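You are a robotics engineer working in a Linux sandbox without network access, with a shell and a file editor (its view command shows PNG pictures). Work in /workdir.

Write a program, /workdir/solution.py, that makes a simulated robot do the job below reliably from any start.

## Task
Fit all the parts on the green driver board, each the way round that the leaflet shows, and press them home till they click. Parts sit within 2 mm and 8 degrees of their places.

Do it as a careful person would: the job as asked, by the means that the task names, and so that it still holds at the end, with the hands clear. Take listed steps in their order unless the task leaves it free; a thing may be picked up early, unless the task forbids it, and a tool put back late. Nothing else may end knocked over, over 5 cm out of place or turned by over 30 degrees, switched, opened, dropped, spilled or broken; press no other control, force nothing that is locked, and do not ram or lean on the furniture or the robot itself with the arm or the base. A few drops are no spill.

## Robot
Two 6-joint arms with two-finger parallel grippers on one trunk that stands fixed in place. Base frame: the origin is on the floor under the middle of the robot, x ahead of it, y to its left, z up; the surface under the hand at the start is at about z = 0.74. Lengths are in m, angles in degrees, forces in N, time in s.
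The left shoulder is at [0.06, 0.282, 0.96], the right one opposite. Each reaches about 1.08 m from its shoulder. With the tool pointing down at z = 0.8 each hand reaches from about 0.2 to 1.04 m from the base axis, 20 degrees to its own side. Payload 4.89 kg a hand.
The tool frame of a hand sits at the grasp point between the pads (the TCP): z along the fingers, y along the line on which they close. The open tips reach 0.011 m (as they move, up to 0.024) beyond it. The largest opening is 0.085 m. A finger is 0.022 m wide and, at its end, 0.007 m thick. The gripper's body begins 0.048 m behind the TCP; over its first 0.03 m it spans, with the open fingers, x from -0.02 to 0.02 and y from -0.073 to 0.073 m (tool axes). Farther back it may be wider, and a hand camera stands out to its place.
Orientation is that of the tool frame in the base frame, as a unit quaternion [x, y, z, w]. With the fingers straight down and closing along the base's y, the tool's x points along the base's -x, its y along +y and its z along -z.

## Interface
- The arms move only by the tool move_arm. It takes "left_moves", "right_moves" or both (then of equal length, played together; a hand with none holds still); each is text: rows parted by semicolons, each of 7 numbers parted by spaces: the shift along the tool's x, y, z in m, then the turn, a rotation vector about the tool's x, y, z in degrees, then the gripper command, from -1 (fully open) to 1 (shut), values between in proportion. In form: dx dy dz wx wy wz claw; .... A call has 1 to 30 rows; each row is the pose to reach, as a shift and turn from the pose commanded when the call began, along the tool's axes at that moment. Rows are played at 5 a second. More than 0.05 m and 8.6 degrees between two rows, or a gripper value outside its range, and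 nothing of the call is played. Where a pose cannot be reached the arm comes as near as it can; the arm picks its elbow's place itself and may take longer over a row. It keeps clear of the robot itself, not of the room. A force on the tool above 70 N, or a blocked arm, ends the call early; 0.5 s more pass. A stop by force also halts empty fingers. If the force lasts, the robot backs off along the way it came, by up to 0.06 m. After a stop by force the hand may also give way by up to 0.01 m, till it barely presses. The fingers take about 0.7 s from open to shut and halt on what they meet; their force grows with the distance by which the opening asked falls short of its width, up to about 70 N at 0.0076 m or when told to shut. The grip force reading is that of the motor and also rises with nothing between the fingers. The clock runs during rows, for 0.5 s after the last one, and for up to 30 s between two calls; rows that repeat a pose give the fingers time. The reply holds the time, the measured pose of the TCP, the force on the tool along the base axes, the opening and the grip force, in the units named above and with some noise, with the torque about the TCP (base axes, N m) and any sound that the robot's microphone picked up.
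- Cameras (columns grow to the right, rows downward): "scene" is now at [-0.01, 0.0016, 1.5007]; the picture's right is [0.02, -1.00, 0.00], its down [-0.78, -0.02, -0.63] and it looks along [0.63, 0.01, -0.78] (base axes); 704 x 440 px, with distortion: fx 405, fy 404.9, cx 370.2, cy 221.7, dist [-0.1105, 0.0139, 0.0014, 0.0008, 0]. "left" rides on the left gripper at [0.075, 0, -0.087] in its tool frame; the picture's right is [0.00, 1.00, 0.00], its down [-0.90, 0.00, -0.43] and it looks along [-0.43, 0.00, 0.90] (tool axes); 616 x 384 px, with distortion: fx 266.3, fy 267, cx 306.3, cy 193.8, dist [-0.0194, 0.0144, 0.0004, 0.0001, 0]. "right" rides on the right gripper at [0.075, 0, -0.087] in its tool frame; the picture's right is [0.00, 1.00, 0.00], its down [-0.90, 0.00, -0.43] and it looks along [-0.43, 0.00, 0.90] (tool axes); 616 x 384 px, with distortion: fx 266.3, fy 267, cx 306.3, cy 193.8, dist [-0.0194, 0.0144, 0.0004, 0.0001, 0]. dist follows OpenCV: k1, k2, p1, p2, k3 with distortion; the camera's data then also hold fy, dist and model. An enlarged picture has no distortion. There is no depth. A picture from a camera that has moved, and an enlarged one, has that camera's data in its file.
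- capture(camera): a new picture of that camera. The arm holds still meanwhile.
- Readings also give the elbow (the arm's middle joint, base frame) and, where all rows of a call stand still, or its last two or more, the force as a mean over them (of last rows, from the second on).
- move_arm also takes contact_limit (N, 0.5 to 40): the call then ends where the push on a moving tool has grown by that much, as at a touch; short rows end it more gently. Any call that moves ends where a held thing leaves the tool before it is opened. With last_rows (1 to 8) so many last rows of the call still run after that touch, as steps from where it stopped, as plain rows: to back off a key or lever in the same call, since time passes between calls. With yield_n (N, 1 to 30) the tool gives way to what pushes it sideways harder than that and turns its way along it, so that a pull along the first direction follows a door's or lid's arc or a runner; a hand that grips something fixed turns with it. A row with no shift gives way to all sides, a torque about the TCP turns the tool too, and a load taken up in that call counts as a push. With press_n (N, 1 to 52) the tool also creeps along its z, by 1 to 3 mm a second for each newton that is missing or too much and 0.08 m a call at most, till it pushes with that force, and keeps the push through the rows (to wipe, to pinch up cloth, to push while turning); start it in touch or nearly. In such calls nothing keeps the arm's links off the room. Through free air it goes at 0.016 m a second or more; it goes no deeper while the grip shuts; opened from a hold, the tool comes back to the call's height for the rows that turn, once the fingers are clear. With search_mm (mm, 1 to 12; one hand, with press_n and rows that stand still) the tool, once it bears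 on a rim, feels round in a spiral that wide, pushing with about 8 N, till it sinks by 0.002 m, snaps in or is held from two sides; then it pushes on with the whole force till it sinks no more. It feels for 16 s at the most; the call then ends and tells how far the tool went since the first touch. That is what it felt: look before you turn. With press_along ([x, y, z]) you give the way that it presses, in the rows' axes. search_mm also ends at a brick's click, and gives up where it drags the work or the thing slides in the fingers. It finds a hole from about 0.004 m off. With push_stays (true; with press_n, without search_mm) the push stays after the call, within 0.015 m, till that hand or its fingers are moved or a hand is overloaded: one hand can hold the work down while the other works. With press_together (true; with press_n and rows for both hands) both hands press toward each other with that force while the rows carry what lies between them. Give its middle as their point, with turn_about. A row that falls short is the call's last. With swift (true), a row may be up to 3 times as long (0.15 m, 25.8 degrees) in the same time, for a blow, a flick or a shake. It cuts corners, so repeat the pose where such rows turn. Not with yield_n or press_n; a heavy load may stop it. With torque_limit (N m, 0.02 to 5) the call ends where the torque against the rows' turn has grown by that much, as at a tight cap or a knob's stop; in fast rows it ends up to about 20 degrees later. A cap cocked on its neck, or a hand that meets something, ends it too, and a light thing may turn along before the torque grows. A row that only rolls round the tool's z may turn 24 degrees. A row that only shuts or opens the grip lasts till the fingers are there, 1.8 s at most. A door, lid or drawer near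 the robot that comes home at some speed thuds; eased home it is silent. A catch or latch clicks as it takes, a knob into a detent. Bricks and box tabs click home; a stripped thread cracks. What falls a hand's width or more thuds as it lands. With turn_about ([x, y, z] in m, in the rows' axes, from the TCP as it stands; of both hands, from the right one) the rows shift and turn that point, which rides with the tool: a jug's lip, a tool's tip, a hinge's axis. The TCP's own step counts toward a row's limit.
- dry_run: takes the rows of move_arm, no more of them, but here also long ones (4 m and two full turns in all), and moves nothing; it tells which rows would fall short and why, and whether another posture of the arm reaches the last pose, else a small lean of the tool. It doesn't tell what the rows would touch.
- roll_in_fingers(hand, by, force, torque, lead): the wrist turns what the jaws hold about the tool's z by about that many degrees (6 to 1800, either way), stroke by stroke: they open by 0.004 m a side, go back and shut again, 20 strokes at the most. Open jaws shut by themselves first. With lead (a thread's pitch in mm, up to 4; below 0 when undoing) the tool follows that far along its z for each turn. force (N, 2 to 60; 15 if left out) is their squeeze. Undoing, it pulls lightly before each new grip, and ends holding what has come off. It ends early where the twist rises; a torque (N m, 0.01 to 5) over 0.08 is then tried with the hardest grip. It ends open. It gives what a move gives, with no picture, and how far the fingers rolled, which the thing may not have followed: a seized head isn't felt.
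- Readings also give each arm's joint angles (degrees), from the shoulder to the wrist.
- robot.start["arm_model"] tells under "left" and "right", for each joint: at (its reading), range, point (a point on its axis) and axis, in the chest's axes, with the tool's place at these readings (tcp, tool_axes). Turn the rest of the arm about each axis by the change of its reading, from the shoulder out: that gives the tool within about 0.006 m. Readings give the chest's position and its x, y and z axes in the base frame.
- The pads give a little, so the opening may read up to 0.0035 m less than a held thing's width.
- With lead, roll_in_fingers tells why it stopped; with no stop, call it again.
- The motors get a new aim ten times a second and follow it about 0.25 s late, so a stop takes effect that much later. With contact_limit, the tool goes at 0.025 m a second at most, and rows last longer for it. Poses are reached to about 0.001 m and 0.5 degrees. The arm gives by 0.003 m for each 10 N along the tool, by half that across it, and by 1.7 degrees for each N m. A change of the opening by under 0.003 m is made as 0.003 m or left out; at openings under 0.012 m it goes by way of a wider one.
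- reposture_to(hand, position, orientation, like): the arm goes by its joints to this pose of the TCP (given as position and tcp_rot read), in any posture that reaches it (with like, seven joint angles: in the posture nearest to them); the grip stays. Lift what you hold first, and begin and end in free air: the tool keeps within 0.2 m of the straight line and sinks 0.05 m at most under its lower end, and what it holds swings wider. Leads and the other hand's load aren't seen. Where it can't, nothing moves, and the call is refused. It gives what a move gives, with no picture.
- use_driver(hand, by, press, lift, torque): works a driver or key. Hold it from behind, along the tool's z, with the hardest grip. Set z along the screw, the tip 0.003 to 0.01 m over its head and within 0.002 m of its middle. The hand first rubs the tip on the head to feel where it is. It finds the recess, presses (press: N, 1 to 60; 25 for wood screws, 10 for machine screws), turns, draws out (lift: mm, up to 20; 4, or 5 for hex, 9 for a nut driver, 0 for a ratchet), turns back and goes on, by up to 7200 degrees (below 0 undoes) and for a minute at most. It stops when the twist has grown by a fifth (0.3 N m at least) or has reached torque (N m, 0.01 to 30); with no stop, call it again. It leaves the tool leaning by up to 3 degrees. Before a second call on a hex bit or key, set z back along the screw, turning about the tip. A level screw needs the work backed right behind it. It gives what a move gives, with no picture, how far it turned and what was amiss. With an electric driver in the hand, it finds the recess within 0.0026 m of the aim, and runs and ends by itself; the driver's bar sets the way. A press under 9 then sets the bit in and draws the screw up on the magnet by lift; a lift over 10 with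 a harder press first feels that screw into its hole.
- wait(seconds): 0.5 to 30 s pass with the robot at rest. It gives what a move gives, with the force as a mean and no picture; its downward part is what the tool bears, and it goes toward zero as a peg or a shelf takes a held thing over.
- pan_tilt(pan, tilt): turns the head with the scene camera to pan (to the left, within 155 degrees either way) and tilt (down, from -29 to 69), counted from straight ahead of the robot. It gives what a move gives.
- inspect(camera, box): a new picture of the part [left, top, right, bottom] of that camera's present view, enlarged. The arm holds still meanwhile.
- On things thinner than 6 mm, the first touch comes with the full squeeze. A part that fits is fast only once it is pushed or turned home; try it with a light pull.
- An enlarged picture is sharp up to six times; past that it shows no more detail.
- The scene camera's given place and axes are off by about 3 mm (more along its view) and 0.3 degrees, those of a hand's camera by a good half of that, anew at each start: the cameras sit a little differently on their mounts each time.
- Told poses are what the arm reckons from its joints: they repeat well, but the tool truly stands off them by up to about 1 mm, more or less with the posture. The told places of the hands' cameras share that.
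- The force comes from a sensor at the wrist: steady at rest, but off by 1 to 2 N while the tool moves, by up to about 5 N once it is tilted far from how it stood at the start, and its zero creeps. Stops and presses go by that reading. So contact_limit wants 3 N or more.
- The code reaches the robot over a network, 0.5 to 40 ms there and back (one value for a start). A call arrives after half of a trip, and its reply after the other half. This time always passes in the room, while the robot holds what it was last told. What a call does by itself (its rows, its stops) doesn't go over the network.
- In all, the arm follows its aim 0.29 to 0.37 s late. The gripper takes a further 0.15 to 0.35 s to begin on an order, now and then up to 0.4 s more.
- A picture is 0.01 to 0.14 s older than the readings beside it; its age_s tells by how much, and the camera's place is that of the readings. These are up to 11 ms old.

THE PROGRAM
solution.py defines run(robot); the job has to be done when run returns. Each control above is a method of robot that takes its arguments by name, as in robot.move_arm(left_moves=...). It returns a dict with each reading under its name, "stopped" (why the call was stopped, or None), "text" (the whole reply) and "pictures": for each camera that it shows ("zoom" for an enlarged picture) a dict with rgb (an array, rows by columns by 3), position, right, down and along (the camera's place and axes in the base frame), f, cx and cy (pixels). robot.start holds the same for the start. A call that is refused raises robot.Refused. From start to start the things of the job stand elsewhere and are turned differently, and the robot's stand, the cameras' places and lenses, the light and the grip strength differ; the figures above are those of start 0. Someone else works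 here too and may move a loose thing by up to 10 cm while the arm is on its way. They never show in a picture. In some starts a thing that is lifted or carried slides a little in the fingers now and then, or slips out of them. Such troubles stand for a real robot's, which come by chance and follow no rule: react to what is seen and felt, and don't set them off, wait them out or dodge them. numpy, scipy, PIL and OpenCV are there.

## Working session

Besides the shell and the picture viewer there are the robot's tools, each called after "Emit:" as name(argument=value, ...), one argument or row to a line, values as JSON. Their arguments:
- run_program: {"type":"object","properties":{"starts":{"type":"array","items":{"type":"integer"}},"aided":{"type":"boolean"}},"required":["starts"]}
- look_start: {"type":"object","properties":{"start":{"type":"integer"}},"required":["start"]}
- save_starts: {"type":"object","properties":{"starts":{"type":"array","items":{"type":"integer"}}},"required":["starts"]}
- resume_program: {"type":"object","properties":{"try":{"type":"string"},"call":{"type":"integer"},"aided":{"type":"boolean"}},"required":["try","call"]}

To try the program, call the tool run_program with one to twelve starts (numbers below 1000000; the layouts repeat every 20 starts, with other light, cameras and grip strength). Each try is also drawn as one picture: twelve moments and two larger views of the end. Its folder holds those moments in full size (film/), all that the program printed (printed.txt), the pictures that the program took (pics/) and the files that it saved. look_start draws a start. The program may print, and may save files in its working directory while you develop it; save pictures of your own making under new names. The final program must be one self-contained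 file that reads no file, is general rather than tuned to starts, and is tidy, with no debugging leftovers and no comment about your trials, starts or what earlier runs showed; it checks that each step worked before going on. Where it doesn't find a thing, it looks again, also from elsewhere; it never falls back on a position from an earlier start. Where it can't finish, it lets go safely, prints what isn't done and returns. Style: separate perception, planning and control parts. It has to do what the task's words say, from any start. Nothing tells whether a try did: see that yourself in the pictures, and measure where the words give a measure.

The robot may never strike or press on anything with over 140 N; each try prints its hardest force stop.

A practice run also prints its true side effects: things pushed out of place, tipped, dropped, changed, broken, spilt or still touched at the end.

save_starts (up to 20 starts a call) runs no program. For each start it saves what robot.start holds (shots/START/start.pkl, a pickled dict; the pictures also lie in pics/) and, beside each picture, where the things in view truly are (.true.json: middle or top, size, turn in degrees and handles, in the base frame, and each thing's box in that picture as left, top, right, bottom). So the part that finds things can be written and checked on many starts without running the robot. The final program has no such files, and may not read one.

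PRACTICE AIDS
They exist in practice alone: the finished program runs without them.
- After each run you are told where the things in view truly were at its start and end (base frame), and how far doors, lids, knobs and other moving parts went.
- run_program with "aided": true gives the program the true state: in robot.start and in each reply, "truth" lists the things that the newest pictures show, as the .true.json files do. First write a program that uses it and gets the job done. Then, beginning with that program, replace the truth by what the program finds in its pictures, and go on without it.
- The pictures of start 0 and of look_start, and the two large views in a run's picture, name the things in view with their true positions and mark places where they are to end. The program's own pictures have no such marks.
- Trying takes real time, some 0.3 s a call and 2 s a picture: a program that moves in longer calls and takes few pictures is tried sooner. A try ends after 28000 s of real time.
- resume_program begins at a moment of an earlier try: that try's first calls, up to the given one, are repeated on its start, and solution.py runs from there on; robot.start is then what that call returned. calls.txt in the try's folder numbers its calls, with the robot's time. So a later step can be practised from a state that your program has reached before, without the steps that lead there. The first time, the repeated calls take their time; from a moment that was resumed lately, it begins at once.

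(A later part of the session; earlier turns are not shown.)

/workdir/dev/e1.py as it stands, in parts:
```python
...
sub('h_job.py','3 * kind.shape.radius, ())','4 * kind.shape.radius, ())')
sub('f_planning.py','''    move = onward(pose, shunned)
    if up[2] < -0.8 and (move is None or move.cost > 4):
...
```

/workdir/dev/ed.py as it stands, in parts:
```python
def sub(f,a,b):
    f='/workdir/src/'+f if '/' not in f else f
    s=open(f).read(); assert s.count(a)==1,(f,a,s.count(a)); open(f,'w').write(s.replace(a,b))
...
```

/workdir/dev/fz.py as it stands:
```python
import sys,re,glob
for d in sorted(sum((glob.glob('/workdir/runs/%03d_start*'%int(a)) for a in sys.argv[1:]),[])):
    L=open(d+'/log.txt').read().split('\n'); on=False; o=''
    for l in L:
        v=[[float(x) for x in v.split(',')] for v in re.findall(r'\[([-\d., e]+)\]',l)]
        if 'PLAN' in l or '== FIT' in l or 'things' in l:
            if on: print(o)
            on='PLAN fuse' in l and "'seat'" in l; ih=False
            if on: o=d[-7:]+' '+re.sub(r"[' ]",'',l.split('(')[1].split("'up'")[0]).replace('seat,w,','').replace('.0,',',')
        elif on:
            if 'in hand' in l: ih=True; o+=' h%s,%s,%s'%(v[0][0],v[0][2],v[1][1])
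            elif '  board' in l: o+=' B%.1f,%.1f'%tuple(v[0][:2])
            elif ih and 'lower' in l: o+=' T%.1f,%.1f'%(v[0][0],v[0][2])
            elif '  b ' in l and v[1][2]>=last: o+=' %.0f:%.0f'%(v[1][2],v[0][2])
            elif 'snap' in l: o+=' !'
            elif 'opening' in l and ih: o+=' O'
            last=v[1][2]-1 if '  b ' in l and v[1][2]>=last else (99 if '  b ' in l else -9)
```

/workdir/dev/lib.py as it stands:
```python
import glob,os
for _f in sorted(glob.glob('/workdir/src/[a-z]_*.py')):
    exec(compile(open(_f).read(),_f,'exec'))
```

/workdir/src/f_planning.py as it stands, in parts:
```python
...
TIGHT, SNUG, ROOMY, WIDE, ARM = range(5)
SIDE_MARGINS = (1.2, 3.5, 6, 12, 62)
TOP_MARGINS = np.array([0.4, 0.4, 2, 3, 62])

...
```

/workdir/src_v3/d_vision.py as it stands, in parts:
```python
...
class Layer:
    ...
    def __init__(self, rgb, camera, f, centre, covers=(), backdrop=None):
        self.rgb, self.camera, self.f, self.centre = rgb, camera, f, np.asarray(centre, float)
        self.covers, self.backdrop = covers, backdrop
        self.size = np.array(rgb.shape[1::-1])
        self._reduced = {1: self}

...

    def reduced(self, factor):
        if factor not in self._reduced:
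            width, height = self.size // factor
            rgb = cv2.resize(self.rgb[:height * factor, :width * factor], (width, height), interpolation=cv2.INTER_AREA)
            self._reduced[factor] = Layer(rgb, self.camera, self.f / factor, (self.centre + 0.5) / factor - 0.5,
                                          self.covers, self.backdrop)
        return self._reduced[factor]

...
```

```bash
cd /workdir && cat src/a_geometry.py src/b_shapes.py src/c_models.py
```

```text
"""Fit all the parts on the driver board, in the leaflet's order, and press each home.

Lengths are in mm and angles in degrees; only the Arm class talks metres to the robot.
A pose is a 4 x 4 matrix.  The board's frame has x to the right and y away as the leaflet
shows it, and z up from the table.  A part's frame is parallel to it when the part is fitted,
with z = 0 at the tips of its pins.
"""
import itertools
from dataclasses import dataclass, replace
from functools import cache, cached_property

import cv2
import numpy as np
from scipy.linalg import block_diag
from scipy.spatial.transform import Rotation

cv2.setNumThreads(1)


# ======================================================================================
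# Geometry
# ======================================================================================

X, Y, Z = np.eye(3)


def turn(axis, degrees):
    """Pose that turns about an axis through the origin."""
    pose = np.eye(4)
    pose[:3, :3] = cv2.Rodrigues(unit(axis) * np.radians(degrees))[0]
    return pose


def shift(*offset):
    pose = np.eye(4)
    pose[:3, 3] = np.hstack(offset)
    return pose


def frame(x_axis, y_axis, z_axis, origin=(0, 0, 0)):
    pose = np.eye(4)
    pose[:3] = np.column_stack([x_axis, y_axis, z_axis, origin])
    return pose


def inverse(pose):
    back = np.eye(4)
    back[:3, :3] = pose[:3, :3].T
    back[:3, 3] = -pose[:3, :3].T @ pose[:3, 3]
    return back


def apply(pose, points):
    return np.asarray(points, float) @ pose[:3, :3].T + pose[:3, 3]


def unit(vector):
    vector = np.asarray(vector, float)
    return vector / max(np.linalg.norm(vector), 1e-12)


def angle_between(a, b):
    return float(np.degrees(np.arccos(np.clip(unit(a) @ unit(b), -1, 1))))


def turn_between(a, b):
    """Rotation vector that takes pose a to pose b, in a's axes."""
    return Rotation.from_matrix(a[:3, :3].T @ b[:3, :3]).as_rotvec(degrees=True)


def align(a, b):
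    """The smallest turn that takes direction a to direction b."""
    axis = np.cross(a, b)
    if np.linalg.norm(axis) < 1e-9:
        axis = np.cross(a, X if abs(unit(a)[0]) < 0.9 else Y)
    return turn(axis, angle_between(a, b))


def about(point, pose):
    """The same turn, made about a point."""
    return shift(point) @ pose @ shift(-np.asarray(point, float))


def blend(a, b, share):
    """The pose that share of the way from a to b."""
    vector = turn_between(a, b)
    pose = a @ turn(vector, np.linalg.norm(vector) * share)
    pose[:3, 3] = a[:3, 3] + (b[:3, 3] - a[:3, 3]) * share
    return pose


def levelled(pose, height):
    """A pose set upright at a height."""
    return shift(pose[:2, 3], height) @ turn(Z, np.degrees(np.arctan2(pose[1, 0], pose[0, 0])))


def ramp(value, low, high):
    return np.clip((value - low) / (high - low), 0, 1)


# ======================================================================================
# Shapes: the parts, the board and the fingers as unions of convex solids
# ======================================================================================

PALE, DARK, BLUE, RED, GREEN, ORANGE, YELLOW, LACQUER = range(8)
CORNERS = np.array(list(itertools.product((-0.5, 0.5), repeat=3)))


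@dataclass
class Solid:
    points: np.ndarray
    colour: int
    rounding: float = 0.0

    @property
    def bounds(self):
        return np.array([self.points.min(0) - self.rounding, self.points.max(0) + self.rounding])

    @property
    def corners(self):
        low, high = self.bounds
        return (low + high) / 2 + CORNERS * (high - low)

    def moved(self, pose):
        return replace(self, points=apply(pose, self.points))


def block(colour, x, y, width, depth, bottom, top, rounding=0.0):
    size = np.array([width, depth, top - bottom]) - 2 * rounding
    return Solid(CORNERS * size + (x, y, (bottom + top) / 2), colour, rounding)


def disc(colour, x, y, diameter, bottom, top, rounding=0.0):
    angles = np.linspace(0, 2 * np.pi, 20, endpoint=False)
    radius = diameter / 2 - rounding
    return Solid(np.array([(x + radius * np.cos(a), y + radius * np.sin(a), z)
                           for z in (bottom + rounding, top - rounding) for a in angles]), colour, rounding)


def header(x, y, count, along):
    """A row of pins under its black strip."""
    pins = [np.array([x, y, 0]) + along * 2.54 * (i - (count - 1) / 2) for i in range(count)]
    width, depth, _ = 2.5 + along * (2.54 * count - 2.5)
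    return [block(DARK, x, y, width, depth, 6, 8.5)] + [block(YELLOW, *p[:2], 0.64, 0.64, 0, 6) for p in pins]


class Shape:
    """Solids that move together."""

    def __init__(self, solids):
        self.solids = solids
        self.points = np.vstack([s.points for s in solids])
        self.starts = np.cumsum([0] + [len(s.points) for s in solids])
        self.boxes = np.array([s.bounds for s in solids])
        self.colours = np.array([s.colour for s in solids])
        self.roundings = np.array([s.rounding for s in solids])
        self.slender = np.sort(self.boxes[:, 1] - self.boxes[:, 0])[:, 1] < 1.2
        self.low, self.high = self.boxes[:, 0].min(0), self.boxes[:, 1].max(0)
        self.middle = (self.low + self.high) / 2
        self.radius = np.linalg.norm(self.high - self.low) / 2
        self.corners = np.vstack([s.corners for s in solids])
        # Two solids are drawn in the order that the plane between them gives.
        gaps = self.boxes[None, :, 0] - self.boxes[:, None, 1]
        apart = np.maximum(gaps, gaps.transpose(1, 0, 2))
        self.split_axis = np.where(apart[..., 2] > -0.01, 2, apart.argmax(2))
        first, second = np.indices(self.split_axis.shape)
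        self.split_below = gaps[first, second, self.split_axis] > gaps[second, first, self.split_axis]
        self.split_at = np.where(self.split_below, self.boxes[first, 1, self.split_axis],
                                 self.boxes[second, 1, self.split_axis])

    def undersides(self, pose):
        """Its points at a pose, each lowered by its solid's rounding."""
        return apply(pose, self.points) - np.outer(np.repeat(self.roundings, np.diff(self.starts)), Z)


@dataclass
class Hold:
    """A pair of opposite faces that the fingers can close on."""
    heading: float      # direction of closing, from the part's x axis
    width: float
    half_length: float  # the faces' extent across the direction of closing ...
    bottom: float       # ... and along the part's z
    top: float
    middle: tuple = (0, 0)
    lowest: float = -99  # the pads must stay above this z
    cost: float = 0


@dataclass(eq=False)
class Kind:
    """A sort of part."""
    name: str
    colour: int
    solids: list
    holds: list
    sides: tuple             # the part's axes that can point up while it lies on a side
    back: tuple = (0, 0, -1)  # the direction that points up while it lies on its back
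    ways_round: int = 1      # how many turns about z leave it the same
    spare_lean: tuple = (0,)  # leans about y from which it settles upright; empty if it cannot stand
    spare_fall: tuple = (0, 25)  # leans, towards its back, from which it settles on a side
    seat_height: float = 30
    entry: float = 6         # how far over its seat it meets its socket
    least_fit: float = 0.3   # the quality of fit from which it counts as recognised
    crown: tuple = None      # the point to press it by, if that is not the middle of its top

    def __post_init__(self):
        self.shape = Shape(self.solids)
        self.crown = self.crown or (0, 0, self.shape.high[2])
        self.symmetries = [turn(Z, 360 * i / self.ways_round) for i in range(self.ways_round)]


def plug(name, colour, ways):
    width = 5 * ways
    places = 5 * (np.arange(ways) - (ways - 1) / 2)
    tongue = np.array([(sx * (width / 2 - 0.9 - inset), sy * (3.05 - inset), z) for sx in (-1, 1) for sy in (-1, 1)
                       for inset, z in ((0.9, 0), (0, 0.9), (0, 6))])
    solids = [block(colour, 0, 0, width, 12, 6, 18.8, 0.5), Solid(tongue, colour),
              *[block(DARK, x, 6.02, 3.3, 0.04, 9, 14.4) for x in places],
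              *[disc(PALE, x, -1.5, 3.55, 18.8, 19.05) for x in places]]
    return Kind(name, colour, solids, [Hold(0, width, 6, 6, 18.8), Hold(90, 12, width / 2, 6, 18.8)], (X, -X, Y, -Y))


CONTROLLER = Kind(
    "controller", BLUE,
    [block(BLUE, -2, 0, 45, 18, 8.5, 10.1, 0.2), *header(0, 7.6, 14, X), *header(0, -7.6, 14, X),
     block(PALE, -20.4, 0, 8.1, 7.6, 10.1, 14.1, 0.5), block(PALE, -10.3, 0, 3.3, 3.3, 10.1, 11),
     block(DARK, -1, 0, 8, 8, 10.1, 11.1), block(PALE, 11.4, 0, 4.5, 4.5, 10.1, 12)],
    [Hold(90, 18, 11, 7, 10.1), Hold(0, 45, 9, 8.5, 10.1, (-2, 0)), Hold(90, 18, 7, 7, 10.1, (13.5, 0), cost=1.5),
     Hold(90, 18, 7, 8.5, 10.1, (-17.5, 0), cost=1.5)], (Y + 0.12 * Z, -Y + 0.12 * Z),
    back=(-0.085, 0, -1), spare_lean=(0, -56, 70), spare_fall=(0,), crown=(-2, 0, 11.1))
DRIVER = Kind(
    "driver", RED,
    [block(RED, 0, 0, 16, 20.6, 8.5, 10.1, 0.2), *header(6.35, 0, 8, Y), *header(-6.35, 0, 8, Y),
     block(PALE, 0, 3, 8.8, 12, 10.1, 21.9), disc(YELLOW, 0, -7.1, 4.7, 10.1, 12.1, 0.3)],
    [Hold(0, 8.8, 6, 11, 21.9, (0, 3), 11.6), Hold(90, 20.6, 8, 6, 10.1), Hold(0, 16, 10, 8.5, 10.1)],
    (X - 0.29 * Z, -X - 0.29 * Z), spare_lean=(0, -6, 6, -12, 12), crown=(0, 3, 21.9))
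DISPLAY = Kind(
    "display", BLUE,
    [block(BLUE, 0, 0, 27.9, 27.9, 8.5, 10.1, 0.2), *header(0, 12, 7, X), *header(10.45, -12, 2, X),
     *header(-10.45, -12, 2, X), block(DARK, 0, -1, 26.6, 16.8, 10.1, 12.1),
     block(ORANGE, 0, -11.7, 12, 4.6, 10.1, 10.4)],
    [Hold(0, 27.9, 13, 7.5, 10.1), Hold(90, 27.9, 11, 7.5, 10.1)], (Y + 0.18 * Z, -Y + 0.18 * Z),
    spare_fall=(0,))
RELAY = Kind(
    "relay", BLUE, [block(BLUE, 0, 0, 15.6, 19, 8.5, 24, 0.5), *header(5.8, 0, 6, Y), *header(-5.8, 0, 6, Y)],
    [Hold(0, 15.6, 9.5, 8.5, 24), Hold(90, 19, 7.8, 8.5, 24)], (X, Y), ways_round=2)
FUSE = Kind(
    "fuse", YELLOW,
    [block(YELLOW, 0, 0, 18.2, 4.1, 6, 16.5, 0.4), block(YELLOW, 0, 0, 18.8, 5, 16.5, 18.5, 0.4),
     block(PALE, 4.6, 0, 5.2, 0.8, 0, 6), block(PALE, -4.6, 0, 5.2, 0.8, 0, 6)],
    [Hold(0, 18.5, 2.2, 9, 18.5), Hold(90, 5, 9, 12, 18.5)], (Y + 0.05 * Z,), ways_round=2, spare_lean=())
GREEN_PLUG = plug("green plug", GREEN, 3)
ORANGE_PLUG = plug("orange plug", ORANGE, 2)
KNOB = Kind(
    "knob", DARK,
    [disc(DARK, 0, 0, 17.1, 0, 11.6, 0.2), disc(PALE, 0, 0, 12.6, 15, 15.3),
     Solid(np.vstack([disc(DARK, 0, 0, 16.4, 11.6, 12).points, disc(DARK, 0, 0, 14.9, 14.6, 15).points]), DARK)],
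    [Hold(heading, 17, 3, 1, 11.6) for heading in (0, 45, 90, 135)], (Y,), ways_round=24, seat_height=37,
    entry=8.3, least_fit=0.48)
KINDS = (CONTROLLER, DRIVER, DISPLAY, RELAY, FUSE, GREEN_PLUG, ORANGE_PLUG, KNOB)


@dataclass(eq=False)
class Seat:
    """A place on the board and the kind of part that belongs there."""
    label: str
    kind: Kind
    x: float
    y: float

    @property
    def pose(self):
        return shift(self.x, self.y, self.kind.seat_height)


# The leaflet's steps, in its order.
SEATS = (Seat("CONTROLLER", CONTROLLER, -66, -42),
         Seat("BASE", DRIVER, 8, 8), Seat("SHOULDER", DRIVER, 48, 8), Seat("ELBOW", DRIVER, 88, 8),
         Seat("DISPLAY", DISPLAY, 2, -42), Seat("RELAYS, far", RELAY, -40, 48), Seat("RELAYS, near", RELAY, -40, 8),
         Seat("FUSE", FUSE, -86, 8),
         Seat("BASE", GREEN_PLUG, 8, 52), Seat("SHOULDER", GREEN_PLUG, 48, 52), Seat("ELBOW", GREEN_PLUG, 88, 52),
         Seat("6 V IN", ORANGE_PLUG, -86, 52), Seat("SPEED", KNOB, 52, -42), Seat("TRIM", KNOB, 90, -42))

TABLE_HEIGHT = 740
MAT_TOP, PRINT_TOP, SOCKET_TOP = 8, 28, 36


def socket_solids(seat):
    """What stands on the board to take a part."""
    kind, x, y = seat.kind, seat.x, seat.y
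    if kind is KNOB:
        return [block(BLUE, x, y, 12, 12, PRINT_TOP, SOCKET_TOP, 0.3), disc(PALE, x, y, 5.95, SOCKET_TOP, 43.8),
                disc(PALE, x, y, 4.5, 43.8, 45.3)]
    single = {FUSE: (DARK, 18.8, 5.9), GREEN_PLUG: (GREEN, 17.8, 10.6), ORANGE_PLUG: (ORANGE, 12.8, 10.6)}
    if kind in single:
        return [block(single[kind][0], x, y, *single[kind][1:], PRINT_TOP, SOCKET_TOP)]
    strips = [solid.bounds for solid in kind.solids if solid.colour == DARK and solid.bounds[0, 2] == 6]
    marks = [disc(YELLOW, x, y - 14.5, 4.3, PRINT_TOP, PRINT_TOP + 0.05)] if kind is DRIVER else []
    return marks + [block(DARK, *((low + high) / 2)[:2] + (x, y), *(high - low)[:2] + 2.3, PRINT_TOP, SOCKET_TOP)
                    for low, high in strips]


BOARD_SOLIDS = [block(LACQUER, 0, 0, 220, 140, PRINT_TOP - 1.6, PRINT_TOP),
                *[solid for seat in SEATS for solid in socket_solids(seat)],
                *[disc(DARK, x, 27, 6, PRINT_TOP, 35) for x in (28, 68)],
                *[disc(PALE, x, 27, 5, 35, 35.1) for x in (28, 68)],
                *[disc(PALE, x, y, 4.1, PRINT_TOP, 29.5) for x in (-105, 105) for y in (-65, 65)]]
BASE_PLATE = block(DARK, 0, 0, 240, 160, MAT_TOP, 14)

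# The mat and what stands on and round it, in the mat's frame.  That is the board's, till the board shifts.
MAT = block(PALE, 0, 0, 620, 320, 0, MAT_TOP)
STANDS = [block(DARK, x, y, width, depth, MAT_TOP, 15) for x, y, width, depth in (
    (160, 60, 24, 16.6), (212, 60, 24, 16.6), (264, 60, 24, 16.6), (-200, 60, 19, 16.6), (-272, -15, 12, 25.2))]
# Room that is left to whatever stands beside and behind the mat, and to the wall on the right.
WALL = 665
KEEP_OUT = [block(PALE, -500, 5, 302, 310, 0, 84), block(PALE, -520, 5, 270, 280, 0, 135),
            block(PALE, 490, 5, 316, 260, 0, 48), block(PALE, WALL + 150, 0, 300, 1500, 0, 1000),
            *[block(PALE, 0, y + 100, 600 if y < 300 else 1400, 200, 0, (y - 160) * 1.37) for y in range(170, 370, 10)]]


def board_shape(fitted, around=()):
    """The board with the parts that are on it."""
    parts = [solid.moved(seat.pose) for seat in fitted for solid in seat.kind.solids
             if solid.bounds[1, 2] + seat.kind.seat_height > SOCKET_TOP + 0.1]
    return Shape([*BOARD_SOLIDS, *parts, *around])


def tip_reach(gap):
    """How far the fingertips stand beyond the TCP at an opening."""
    return float(np.interp(gap, (0, 9, 17, 25, 34, 42.5, 53, 64, 75, 85),
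                           (24.2, 24.5, 24.4, 24, 23.1, 22.2, 20.3, 17.8, 14.6, 11)))


def pad_solids(gap):
    """The two finger pads as the camera sees them, in the tool's frame."""
    tip = tip_reach(gap)
    outline = [(6.1 + 4.75 * np.cos(a), tip - 4.75 + 4.75 * np.sin(a)) for a in np.linspace(0, np.pi / 2, 5)]
    return [Solid(np.array([(sx * x, side * (gap / 2 + y), z) for x, z in outline + [(10.85, tip - 30)]
                            for sx in (-1, 1) for y in (-0.2, 6.35)]), DARK) for side in (-1, 1)]


def finger_solids(gap):
    """Boxes round both pads, the plates behind them and the links that carry them."""
    tip, inner = tip_reach(gap), gap / 2
    spans = ((11, 0, 6.6, 38, 0), (8, 6.6, 13, 40, 7), (14, 0, 25, 62, 38))
    return [block(DARK, 0, side * (inner + (near + far) / 2), 2 * half, far - near, tip - back, tip - front)
            for half, near, far, back, front in spans for side in (-1, 1)]


# Knuckles, body, flange, side box and camera.
HAND_SOLIDS = [block(DARK, 0, 0, 36, 110, -60, -34), block(DARK, 0, 0, 40, 146, -92, -52),
               block(DARK, 0, 0, 76, 84, -200, -100), block(DARK, -43, 0, 26, 40, -124, -83),
               block(DARK, 69, 0, 62, 34, -130, -85)]
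```

```bash
cd /workdir && rm -rf src_v4 && cp -r src src_v4 && cat dev/ed.py dev/build.py dev/util.py dev/t41.py; du -sh runs; df -h /workdir | tail -1
```

```text
def sub(f,a,b):
    f='/workdir/src/'+f if '/' not in f else f
    s=open(f).read(); assert s.count(a)==1,(f,a,s.count(a)); open(f,'w').write(s.replace(a,b))
def between(f,a,b,new):
    f='/workdir/src/'+f if '/' not in f else f
    s=open(f).read(); assert s.count(a)==1,(a,s.count(a)); i=s.index(a); j=s.index(b,i+1) if b else len(s); open(f,'w').write(s[:i]+new+s[j:])
import glob,sys
parts=[open(f).read() for f in sorted(glob.glob('/workdir/src/[a-z]_*.py'))]
for f in sys.argv[1:]: parts.append('\n\n'+open(f).read())
if len(sys.argv)>1: parts.append('''
_run=run
def run(robot):
    try: _run(robot)
    except Exception:
        import traceback; print('CRASH',traceback.format_exc()); print('!! crash',traceback.format_exc()[-200:])
''')
open('/workdir/solution.py','w').write(''.join(parts))
from lib import *
import json
def view_of(pic,fix=np.eye(4),bal=(1,1,1)):
    cam=frame(pic['right'],pic['down'],pic['along'],np.array(pic['position'])*1000)
    u,_,vt=np.linalg.svd(cam[:3,:3]); cam[:3,:3]=u@vt
    return Layer(cv2.GaussianBlur(pic['rgb'].astype(np.float32)*np.float32(bal),(0,0),0.7),cam@fix,pic['f'],(pic['cx']-OFF,pic['cy']-OFF))
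OFF=0.0
def view_file(f,**k):
    pic=json.load(open(f[:-4]+'.json')); pic['rgb']=cv2.imread(f)[:,:,::-1]; return view_of(pic,**k)
def overlay(shape,pose,view,crop=None,size=None,txt='',gain=None):
    im=view.rgb[:,:,::-1]; im=np.clip(255*(im/max(np.percentile(im,99.5),100))**0.8,0,255).astype(np.uint8).copy()
    if pose is not None:
        o=outline_points(shape,pose,view,True)
        if o is not None:
            for p in o[1]: cv2.circle(im,(int(p[0]*16),int(p[1]*16)),14,(255,0,255),-1,cv2.LINE_AA,4)
    if crop:
        c=view.project(apply(pose,shape.middle)) if pose is not None else view.size/2
        im=cv2.getRectSubPix(im,(crop,crop),(float(c[0]),float(c[1])))
    im=im[::-1,::-1].copy()
    if size: im=cv2.resize(im,(size,size*im.shape[0]//im.shape[1]),interpolation=cv2.INTER_AREA)
    cv2.putText(im,txt,(3,14),0,0.45,(0,255,255),1); return im
def sheet(ims,cols,out):
    ims=list(ims)
    while len(ims)%cols: ims.append(ims[0]*0)
    cv2.imwrite(out,np.vstack([np.hstack(ims[i:i+cols]) for i in range(0,len(ims),cols)]))
def atts(ups,n=24): return [turn(Z,a)@align(u,Z) for u in ups for a in np.arange(n)*360/n]
AX=[Z,-Z,X,-X,Y,-Y]
def unpack(d):
    v=Layer(d['rgb'].astype(np.float32),d['camera'],d['f'],d['centre']); v.tool=d.get('tool'); v.gap=d.get('gap'); return v
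from util import *
import glob,re,pickle
s=pickle.load(open('/workdir/shots/0/start.pkl','rb')); CH={k:Chain(s,k) for k in ('left','right')}
rows=[]
for d in sorted(glob.glob('/workdir/runs/01[368]_start*')):
    try: L=open(d+'/log.txt').read().split('\n')
    except: continue
    for i,l in enumerate(L):
        if 'PLAN' in l and 'None' not in l: side='left' if 'left' in l else 'right'; seat="'seat'" in l
        if 'in hand' in l and not seat:
            p=pickle.load(open(glob.glob(d+'/'+l[-4:]+'*.pkl')[0],'rb')); tool=p['tool']; board=p['views'][0]['board']
            nx=[x for x in L[i+1:i+4] if 'lower' in x]
            if not nx: continue
            h=float(re.findall(r'\[([-\d., e]+)\]',nx[0])[0].split(',')[2])
            t=shift(0,0,-16+h)@tool
            sp,j=CH[side].survey(t[None]); j=j[0]
            rows.append((j[:,2].min()-740,'leant' in L[i+1],d[14:],side[0],round(h),lean_of(t).round(),(j-(0,0,740)).round().astype(int).tolist(),apply(inverse(board),j[2])[:2].round().tolist(),board[:2,3].round().tolist()))
rows.sort(key=lambda r:r[0])
for r in rows[:14]+[r for r in rows[14:] if r[1]]: print(round(r[0]),*r[1:])
print(len(rows),np.percentile([r[0] for r in rows],[10,25,50]))
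4.7G	runs
/dev/vda        252G  6.1G   76G   8% /
```

```bash
cd /workdir && ls runs/018_start42 | head -20; ls runs/018_start42 | grep -v '^d[0-9]' ; grep -h leant runs/018*/log.txt | cut -c1-250
```

```text
calls.txt
d001_board.jpg
d001_board.pkl
d002_survey.jpg
d002_survey.pkl
d003_fix.jpg
d003_fix.pkl
d004_cal.jpg
d004_cal.pkl
d005_fix.jpg
d005_fix.pkl
d006_cal.jpg
d006_cal.pkl
d007_rec_controller.jpg
d007_rec_controller.pkl
d008_conf_controller.jpg
d008_conf_controller.pkl
d009_held_controller.jpg
d009_held_controller.pkl
d010_reg.jpg
calls.txt
film
film.png
log.txt
pics
printed.txt
solution.py
 158.7   reply {'the right forearm leant on something, up to 73 N': ''}
 647.0   reply {'the right forearm leant on something, up to 70 N': ''}
 648.9   reply {'the right forearm leant on something, up to 41 N': ''}
 649.9   reply {'the right forearm leant on something, up to 40 N': ''}
 592.1   reply {'the right forearm leant on something, up to 72 N': ''}
 998.5   reply {'the left forearm leant on something, up to 74 N': ''}
 999.7   reply {'the left forearm leant on something, up to 10 N': ''}
```

```bash
cd /workdir/dev && cat > tmp_ed.py <<'EOF'
from ed import *
# arm margin
sub('f_planning.py','SIDE_MARGINS = (1.2, 3.5, 6, 12, 62)\nTOP_MARGINS = np.array([0.4, 0.4, 2, 3, 62])','SIDE_MARGINS = (1.2, 3.5, 6, 12, 75)\nTOP_MARGINS = np.array([0.4, 0.4, 2, 3, 85])')
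# memory
sub('d_vision.py','self._reduced = {1: self}','self._reduced = {}')
sub('d_vision.py','''    def reduced(self, factor):
        if factor not in self._reduced:''','''    def reduced(self, factor):
        if factor == 1:
            return self
        if factor not in self._reduced:''')
EOF
python tmp_ed.py; cat lib.py; python t41.py | cut -c1-200
```

```text
import glob,os
for _f in sorted(glob.glob('/workdir/src/[a-z]_*.py')):
    exec(compile(open(_f).read(),_f,'exec'))
68 False 016_start26 r 5 63.0 [[292, -88, 132], [229, -133, 68], [308, -242, 68]] [246.0, -404.0] [711.0, 5.0]
68 True 018_start58 l 9 60.0 [[280, 206, 147], [222, 225, 68], [264, 352, 68]] [-346.0, -348.0] [612.0, 5.0]
70 True 013_start8 r 5 60.0 [[265, 33, 144], [222, -18, 70], [325, -104, 70]] [205.0, -387.0] [709.0, 107.0]
70 True 018_start42 r 12 60.0 [[264, -86, 151], [218, -123, 70], [301, -227, 70]] [284.0, -409.0] [711.0, 55.0]
71 False 018_start50 l 5 65.0 [[337, -25, 124], [275, 34, 71], [367, 131, 71]] [-175.0, -394.0] [761.0, -45.0]
73 False 016_start26 r 5 60.0 [[379, -264, 143], [308, -269, 73], [317, -403, 73]] [408.0, -394.0] [711.0, 5.0]
73 False 013_start7 r 5 63.0 [[443, -130, 131], [367, -159, 73], [415, -284, 73]] [389.0, -245.0] [659.0, 106.0]
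73 False 018_start47 r 4 63.0 [[445, -131, 131], [368, -160, 73], [416, -285, 73]] [390.0, -244.0] [660.0, 105.0]
74 True 018_start50 r 14 60.0 [[344, -209, 152], [284, -225, 74], [317, -355, 74]] [311.0, -443.0] [760.0, -45.0]
75 False 018_start47 r 4 63.0 [[446, -130, 132], [369, -160, 75], [416, -285, 75]] [390.0, -243.0] [660.0, 105.0]
76 False 013_start8 l 4 60.0 [[269, -177, 143], [230, -113, 76], [344, -43, 76]] [144.0, -367.0] [709.0, 107.0]
76 False 013_start7 r 4 63.0 [[444, -130, 133], [368, -159, 76], [415, -284, 76]] [390.0, -244.0] [659.0, 106.0]
76 False 018_start42 r 4 63.0 [[290, -37, 130], [227, -93, 76], [316, -193, 76]] [249.0, -393.0] [710.0, 55.0]
77 True 013_start4 l 15 65.0 [[424, 349, 135], [344, 335, 77], [320, 467, 77]] [-465.0, -436.0] [759.0, 4.0]
80 True 018_start42 r 22 63.0 [[377, -288, 150], [305, -288, 80], [304, -422, 80]] [478.0, -405.0] [710.0, 55.0]
82 True 016_start36 l 21 65.0 [[287, 45, 140], [225, 99, 82], [313, 200, 82]] [-245.0, -398.0] [711.0, -45.0]
318 [121.66158039 131.18968285 165.19507825]
```

```bash
cd /workdir && grep -B6 -A5 leant runs/018_start42/log.txt | cut -c1-220; echo; grep -B6 -A5 leant runs/016_start36/log.txt | cut -c1-220
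```

```text
 134.7 recognise driver q 0.7 at [210.3, -214.4, 8.2] off [-0.1, 1.7, -0.3] up [0.96, 0.0, -0.28] d014 2.1
 134.7 PLAN driver BASE ('right', 'table', 'w', 20.6, '', 'lean', 32.0, 63.0, 'cam', -0.5, 'up', [0.21, 0.0, 0.98], 'to', [494.0, -86.0, 741.0], 'cost', 3.87) 0.3
 145.1   confirm (([0.11, 0.02, 0.0], [0.0, -0.0, -0.1]), 0.86) d015
 148.6   lower [0.52, -0.18, 0.51] [0.3, 2.0, -0.3] touch
 150.2   opening 0 20.7 81.7 [0.3, 1.5, -0.5]
 156.1   in hand ([0.18, -0.0, 0.0], [-0.0, 0.0, -0.0]) 0.63 d016
 158.7   reply {'the right forearm leant on something, up to 73 N': ''}
 158.7   lower [0.9, -0.64, 21.68] [-0.4, -1.5, -1.2] touch
 159.9   opening 26.7 26.5 0.1 [-0.3, -1.4, -1.1]
 167.9 recognise driver q 0.54 at [143.8, -215.3, 10.6] off [-0.2, -1.1, -18.0] up [-0.0, 0.0, 1.0] d017 6.5
 167.9 PLAN driver BASE ('right', 'seat', 'w', 8.8, '', 'lean', 0.0, 0.0, 'cam', 0.0, 'up', [0.0, 0.0, 1.0], 'to', [718.0, 47.0, 772.0], 'cost', 0.46) 0.1
 177.1   confirm (([0.04, -0.11, 0.0], [0.0, -0.0, 0.0]), 0.7) d018
--
 624.8 recognise green plug q 0.85 at [200.9, 16.3, 14.9] off [-1.9, 4.2, -2.3] up [0.0, 1.0, -0.0] d061 1.4
 624.8 PLAN green plug BASE ('right', 'table', 'w', 15, '', 'lean', 30.0, 60.0, 'cam', -0.5, 'up', [0.0, 0.0, 1.0], 'to', [495.0, -84.0, 740.0], 'cost', 1.77) 0.6
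 634.8   confirm (([-0.37, 0.3, 0.0], [0.0, 0.0, 0.2]), 0.83) d062
 638.0   lower [0.82, -0.3, 1.11] [0.7, 0.5, 0.2] touch
 639.4   opening 0 15.2 81.2 [0.6, 0.6, 0.2]
 645.3   in hand ([0.36, -0.0, -0.0], [-0.0, -0.0, 0.0]) 0.6 d063
 647.0   reply {'the right forearm leant on something, up to 70 N': ''}
 647.0   lower [-0.09, 0.08, 11.59] [-1.7, 1.3, -0.5] touch
 648.9   reply {'the right forearm leant on something, up to 41 N': ''}
 648.9   opening 21.2 20.7 0.1 [-1.6, 1.1, -0.5]
 649.9   reply {'the right forearm leant on something, up to 40 N': ''}
 659.5 recognise green plug q 0.75 at [140.2, -215.9, 10.0] off [0.1, -0.3, -7.2] up [0.01, 0.01, 1.0] d064 1.5
 659.5 PLAN green plug BASE ('right', 'seat', 'w', 15, '', 'lean', 0.0, 0.0, 'cam', -0.0, 'up', [0.0, 0.0, 1.0], 'to', [763.0, 47.0, 772.0], 'cost', 0.61) 0.1
 663.8   confirm (([0.56, 0.22, 0.0], [-0.0, 0.0, -0.1]), 0.86) d065
 667.1   lower [-0.19, -0.07, -0.03] [-0.6, 0.9, -0.2] 
 668.7   opening 0 15.2 81.8 [-0.4, 0.6, 0.0]

 811.2 recognise orange plug q 0.88 at [-205.1, 7.2, 13.2] off [-0.2, 1.3, -3.7] up [1.0, -0.0, -0.01] d081 1.1
 811.2 PLAN orange plug 6 V IN ('left', 'table', 'w', 12, '', 'lean', 25.0, 65.0, 'cam', -0.4, 'up', [0.0, 0.0, 1.0], 'to', [496.0, 166.0, 740.0], 'cost', 2.86) 0.4
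 820.8   confirm (([-0.1, -0.25, 0.0], [-0.0, 0.0, -0.1]), 0.84) d082
 824.0   lower [-0.08, 0.06, 0.74] [-0.5, 0.8, 1.0] 
 825.4   opening 0 12.1 48.6 [1.2, -0.6, 1.7]
 831.3   in hand ([0.06, -0.0, -0.0], [-0.0, -0.0, -0.0]) 0.59 d083
 834.1   reply {'the left forearm leant on something, up to 73 N': ''}
 834.1   lower [0.45, -0.94, 20.96] [-0.6, -0.3, 1.3] touch
 835.9   opening 18.1 17.7 0.2 [-0.6, -0.4, 1.3]
 845.5 recognise orange plug q 0.65 at [-209.5, -215.1, 10.1] off [-0.4, 0.5, -16.4] up [0.0, -0.0, 1.0] d084 1.3
 845.5 PLAN orange plug 6 V IN ('left', 'seat', 'w', 10, '', 'lean', 0.0, 0.0, 'cam', 0.0, 'up', [0.0, 0.0, 1.0], 'to', [763.0, 41.0, 772.0], 'cost', 0.48) 0.1
 852.0   confirm (([0.19, -0.11, 0.0], [0.0, 0.0, 0.2]), 0.92) d085
```

```bash
cd /workdir && grep -E "PLAN fuse|recognise fuse|FIT fuse" runs/018_start58/log.txt | cut -c1-220; grep -E "PLAN fuse|recognise fuse|FIT fuse" runs/018_start50/log.txt | cut -c1-220; python dev/fz.py 18 | cut -c1-200
```

```text
 471.6 recognise fuse q 0.93 at [-247.1, 122.7, 10.9] off [6.7, 0.7, -6.3] up [0.01, 1.0, 0.05] d048 1.0
 580.5 PLAN fuse FUSE ('left', 'table', 'w', 18.5, '', 'lean', 2.0, 2.0, 'cam', -0.0, 'up', [0.0, 1.0, 0.05], 'to', [404.0, 141.0, 742.0], 'cost', 0.95) 0.6
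 606.0 recognise fuse q 0.8 at [-141.5, -214.2, 2.3] off [0.3, -0.5, -0.3] up [0.0, 1.0, 0.06] d061 1.0
 606.0 PLAN fuse FUSE ('right', 'seat', 'w', 18.5, '', 'lean', 32.0, 55.0, 'cam', 0.5, 'up', [0.0, 0.0, 1.0], 'to', [618.0, 91.0, 772.0], 'cost', 3.62) 0.0
 673.6 recognise fuse q 0.86 at [-85.7, 34.9, 30.4] off [5.1, 1.9, -5.6] up [-0.03, -1.0, 0.03] d067 1.1
 673.6 PLAN fuse FUSE ('left', 'table', 'w', 18.5, '', 'lean', 4.0, 2.0, 'cam', 0.1, 'up', [0.0, -1.0, 0.05], 'to', [404.0, 150.0, 742.0], 'cost', 1.44) 0.9
 699.4 recognise fuse q 0.82 at [-140.2, -216.8, 2.6] off [0.5, 0.9, 0.0] up [0.0, 1.0, 0.05] d070 1.1
 699.4 PLAN fuse FUSE ('left', 'table', 'w', 18.5, '', 'lean', 2.0, 2.0, 'cam', -0.0, 'up', [0.0, 1.0, 0.05], 'to', [404.0, 150.0, 742.0], 'cost', 0.59) 0.2
 721.9 recognise fuse q 0.79 at [-139.2, -216.9, 2.8] off [0.0, 0.6, 0.2] up [0.01, 1.0, 0.04] d073 1.0
 721.9 PLAN fuse FUSE ('left', 'table', 'w', 18.5, '', 'lean', 3.0, 2.0, 'cam', 0.0, 'up', [0.0, 1.0, 0.05], 'to', [404.0, 150.0, 742.0], 'cost', 1.22) 0.2
 744.2 recognise fuse q 0.86 at [-140.4, -216.3, 2.7] off [0.1, 0.7, 0.1] up [0.0, 1.0, 0.04] d076 1.0
 744.2 PLAN fuse FUSE ('left', 'table', 'w', 18.5, '', 'lean', 2.0, 2.0, 'cam', -0.0, 'up', [0.0, 1.0, 0.05], 'to', [404.0, 150.0, 742.0], 'cost', 2.66) 0.2
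 767.3 recognise fuse q 0.86 at [-139.2, -217.1, 2.6] off [-0.0, 0.6, 0.0] up [0.0, 1.0, 0.05] d079 1.2
 767.3 PLAN fuse FUSE ('left', 'table', 'w', 18.5, '', 'lean', 2.0, 2.0, 'cam', 0.0, 'up', [0.0, 1.0, 0.05], 'to', [404.0, 150.0, 742.0], 'cost', 3.1) 0.2
 790.0 recognise fuse q 0.72 at [-140.0, -216.9, 2.1] off [0.6, 0.6, -0.5] up [-0.0, 1.0, 0.05] d082 1.0
 790.0 PLAN fuse FUSE ('left', 'table', 'w', 18.5, '', 'lean', 17.0, 17.0, 'cam', -0.3, 'up', [0.0, 1.0, 0.05], 'to', [404.0, 150.0, 742.0], 'cost', 3.34) 0.2
 813.2 recognise fuse q 0.86 at [-139.2, -216.8, 2.2] off [0.2, 0.6, -0.3] up [0.01, 1.0, 0.05] d085 1.1
 813.2 PLAN fuse FUSE ('left', 'table', 'w', 18.5, '', 'lean', 17.0, 17.0, 'cam', 0.3, 'up', [0.0, 1.0, 0.05], 'to', [404.0, 150.0, 742.0], 'cost', 4.19) 0.2
 836.2 recognise fuse q 0.83 at [-140.0, -216.5, 2.5] off [0.4, 0.8, -0.0] up [0.0, 1.0, 0.05] d088 1.1
 836.2 PLAN fuse FUSE ('left', 'table', 'w', 18.5, '', 'lean', 13.0, 13.0, 'cam', 0.2, 'up', [0.0, 1.0, 0.05], 'to', [404.0, 150.0, 742.0], 'cost', 4.69) 0.2
 859.2 recognise fuse q 0.82 at [-139.4, -216.6, 2.1] off [0.4, 0.8, -0.4] up [0.01, 1.0, 0.05] d091 1.2
 859.2 PLAN fuse FUSE ('left', 'table', 'w', 18.5, '', 'lean', 13.0, 13.0, 'cam', -0.2, 'up', [0.0, 1.0, 0.05], 'to', [404.0, 150.0, 742.0], 'cost', 5.19) 0.2
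 882.4 recognise fuse q 0.8 at [-139.9, -216.9, 2.4] off [0.6, 0.8, -0.2] up [0.01, 1.0, 0.04] d094 0.9
 882.4 PLAN fuse FUSE ('left', 'table', 'w', 18.5, '', 'lean', 28.0, 28.0, 'cam', 0.5, 'up', [0.0, 1.0, 0.05], 'to', [404.0, 150.0, 742.0], 'cost', 6.38) 0.2
 905.4 recognise fuse q 0.88 at [-139.4, -216.6, 2.1] off [0.2, 0.6, -0.4] up [0.01, 1.0, 0.05] d097 1.0
 905.4 PLAN fuse FUSE ('left', 'table', 'w', 18.5, '', 'lean', 28.0, 28.0, 'cam', -0.5, 'up', [0.0, 1.0, 0.05], 'to', [404.0, 150.0, 742.0], 'cost', 6.88) 0.2
 929.0 recognise fuse q 0.8 at [-139.9, -215.6, 2.6] off [1.1, 0.8, 0.0] up [0.01, 1.0, 0.04] d100 1.0
 929.0 PLAN fuse FUSE ('left', 'table', 'w', 18.5, '', 'lean', 3.0, 2.0, 'cam', -0.0, 'up', [0.0, 1.0, 0.05], 'to', [404.0, 150.0, 742.0], 'cost', 7.66) 0.2
 946.0 == FIT fuse FUSE False call 548
1319.5 recognise fuse q 0.84 at [-140.6, -215.1, 2.8] off [4.7, 1.6, -6.2] up [0.0, 1.0, 0.05] d142 0.9
1319.5 PLAN fuse FUSE ('left', 'seat', 'w', 18.5, '', 'lean', 37.0, 50.0, 'cam', 0.6, 'up', [0.0, 0.0, 1.0], 'to', [619.0, 91.0, 772.0], 'cost', 3.84) 0.0
1380.0 recognise fuse q 0.84 at [-85.8, -2.4, 38.1] off [2.1, -1.6, 2.1] up [0.01, 0.99, 0.13] d148 1.0
1380.0 PLAN fuse FUSE ('left', 'seat', 'w', 18.5, '', 'lean', 33.0, 50.0, 'cam', 0.5, 'up', [0.0, 0.0, 1.0], 'to', [620.0, 91.0, 772.0], 'cost', 1.03) 0.1
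1429.2 == FIT fuse FUSE True call 842
 518.1 recognise fuse q 0.91 at [-301.3, 15.7, 9.7] off [4.0, 1.7, -7.3] up [0.02, 1.0, 0.04] d055 1.0
 518.1 PLAN fuse FUSE None 0.5
 518.1 == FIT fuse FUSE False call 301
 975.0 recognise fuse q 0.89 at [-301.5, 14.5, 10.4] off [4.0, 2.0, -6.6] up [0.01, 1.0, 0.04] d100 1.1
 975.0 PLAN fuse FUSE None 0.2
 975.0 == FIT fuse FUSE False call 557
1072.0 recognise fuse q 0.93 at [-301.4, 14.4, 10.3] off [4.1, 4.2, -6.7] up [0.01, 1.0, 0.05] d111 8.2
start42 left,18.5,,lean,37,50,cam,0.6, h0.03,0.0,0.0 B1.1,-0.1 T0.2,6.2 5:6 9:6 17:5 23:4 24:1 36:1 42:1 46:1 O T-0.5,3.6 7:4 14:3 24:3 32:3 ! 39:1
start43 left,18.5,,lean,37,50,cam,0.6, h0.68,0.0,0.0 B1.0,0.2 T-0.0,6.2 6:6 12:6 18:5 26:5 27:1 38:1 45:1 49:1 O T-0.3,3.8 7:4 16:3 24:3 ! 31:2
start45 right,18.5,,lean,52,35,cam,0.8, h-0.32,0.0,0.0 B1.1,-1.1 T-0.9,7.3 5:7 9:6 16:5 25:5 31:4 38:4 ! 36:-1 O
start47 left,18.5,,lean,57,30,cam,0.8, h-0.13,0.0,0.0 B1.4,-0.7 T-1.3,6.8 5:6 11:5 20:5 ! 18:0 O
start53 right,18.5,,lean,47,40,cam,0.7, h0.14,0.0,0.0 B0.5,-0.4 T-0.4,6.5 2:6 7:5 14:5 23:4 28:2 28:-1 40:-1 45:-1 O T0.6,4.4 5:4 12:4 22:4 31:4 ! 35:2
start55 left,18.5,,lean,58,30,cam,0.9, h-0.1,0.0,-0.0 B0.4,-0.3 T-0.5,6.5 4:6 10:5 15:3 ! 18:-0 O
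start58 right,18.5,,lean,32,55,cam,0.5, h0.21,0.0,-0.0 B2.1,0.3 T0.2,6.1 2:6 8:6 7:1 20:1 28:0 33:0 38:-1 45:-1 O T-0.3,0.5
start58 left,18.5,,lean,37,50,cam,0.6, h-0.41,0.01,2.1 B1.4,0.0 T0.9,6.3 8:6 16:6 24:6 30:6 37:5 43:5 48:4 O T0.2,7.0 7:6 15:5
start58 left,18.5,,lean,33,50,cam,0.5, h-0.01,0.0,0.0 B0.8,-0.3 T0.1,6.1 8:6 15:6 23:6 30:6 36:6 42:6 46:5 48:3 O T0.3,6.2 8:6 16:6 20:4 ! 33:2
start59 left,18.5,,lean,57,30,cam,0.8, h-0.38,-0.0,0.0 B0.6,-0.3 T-0.6,6.4 5:6 9:5 20:5 ! 19:-0 O
```

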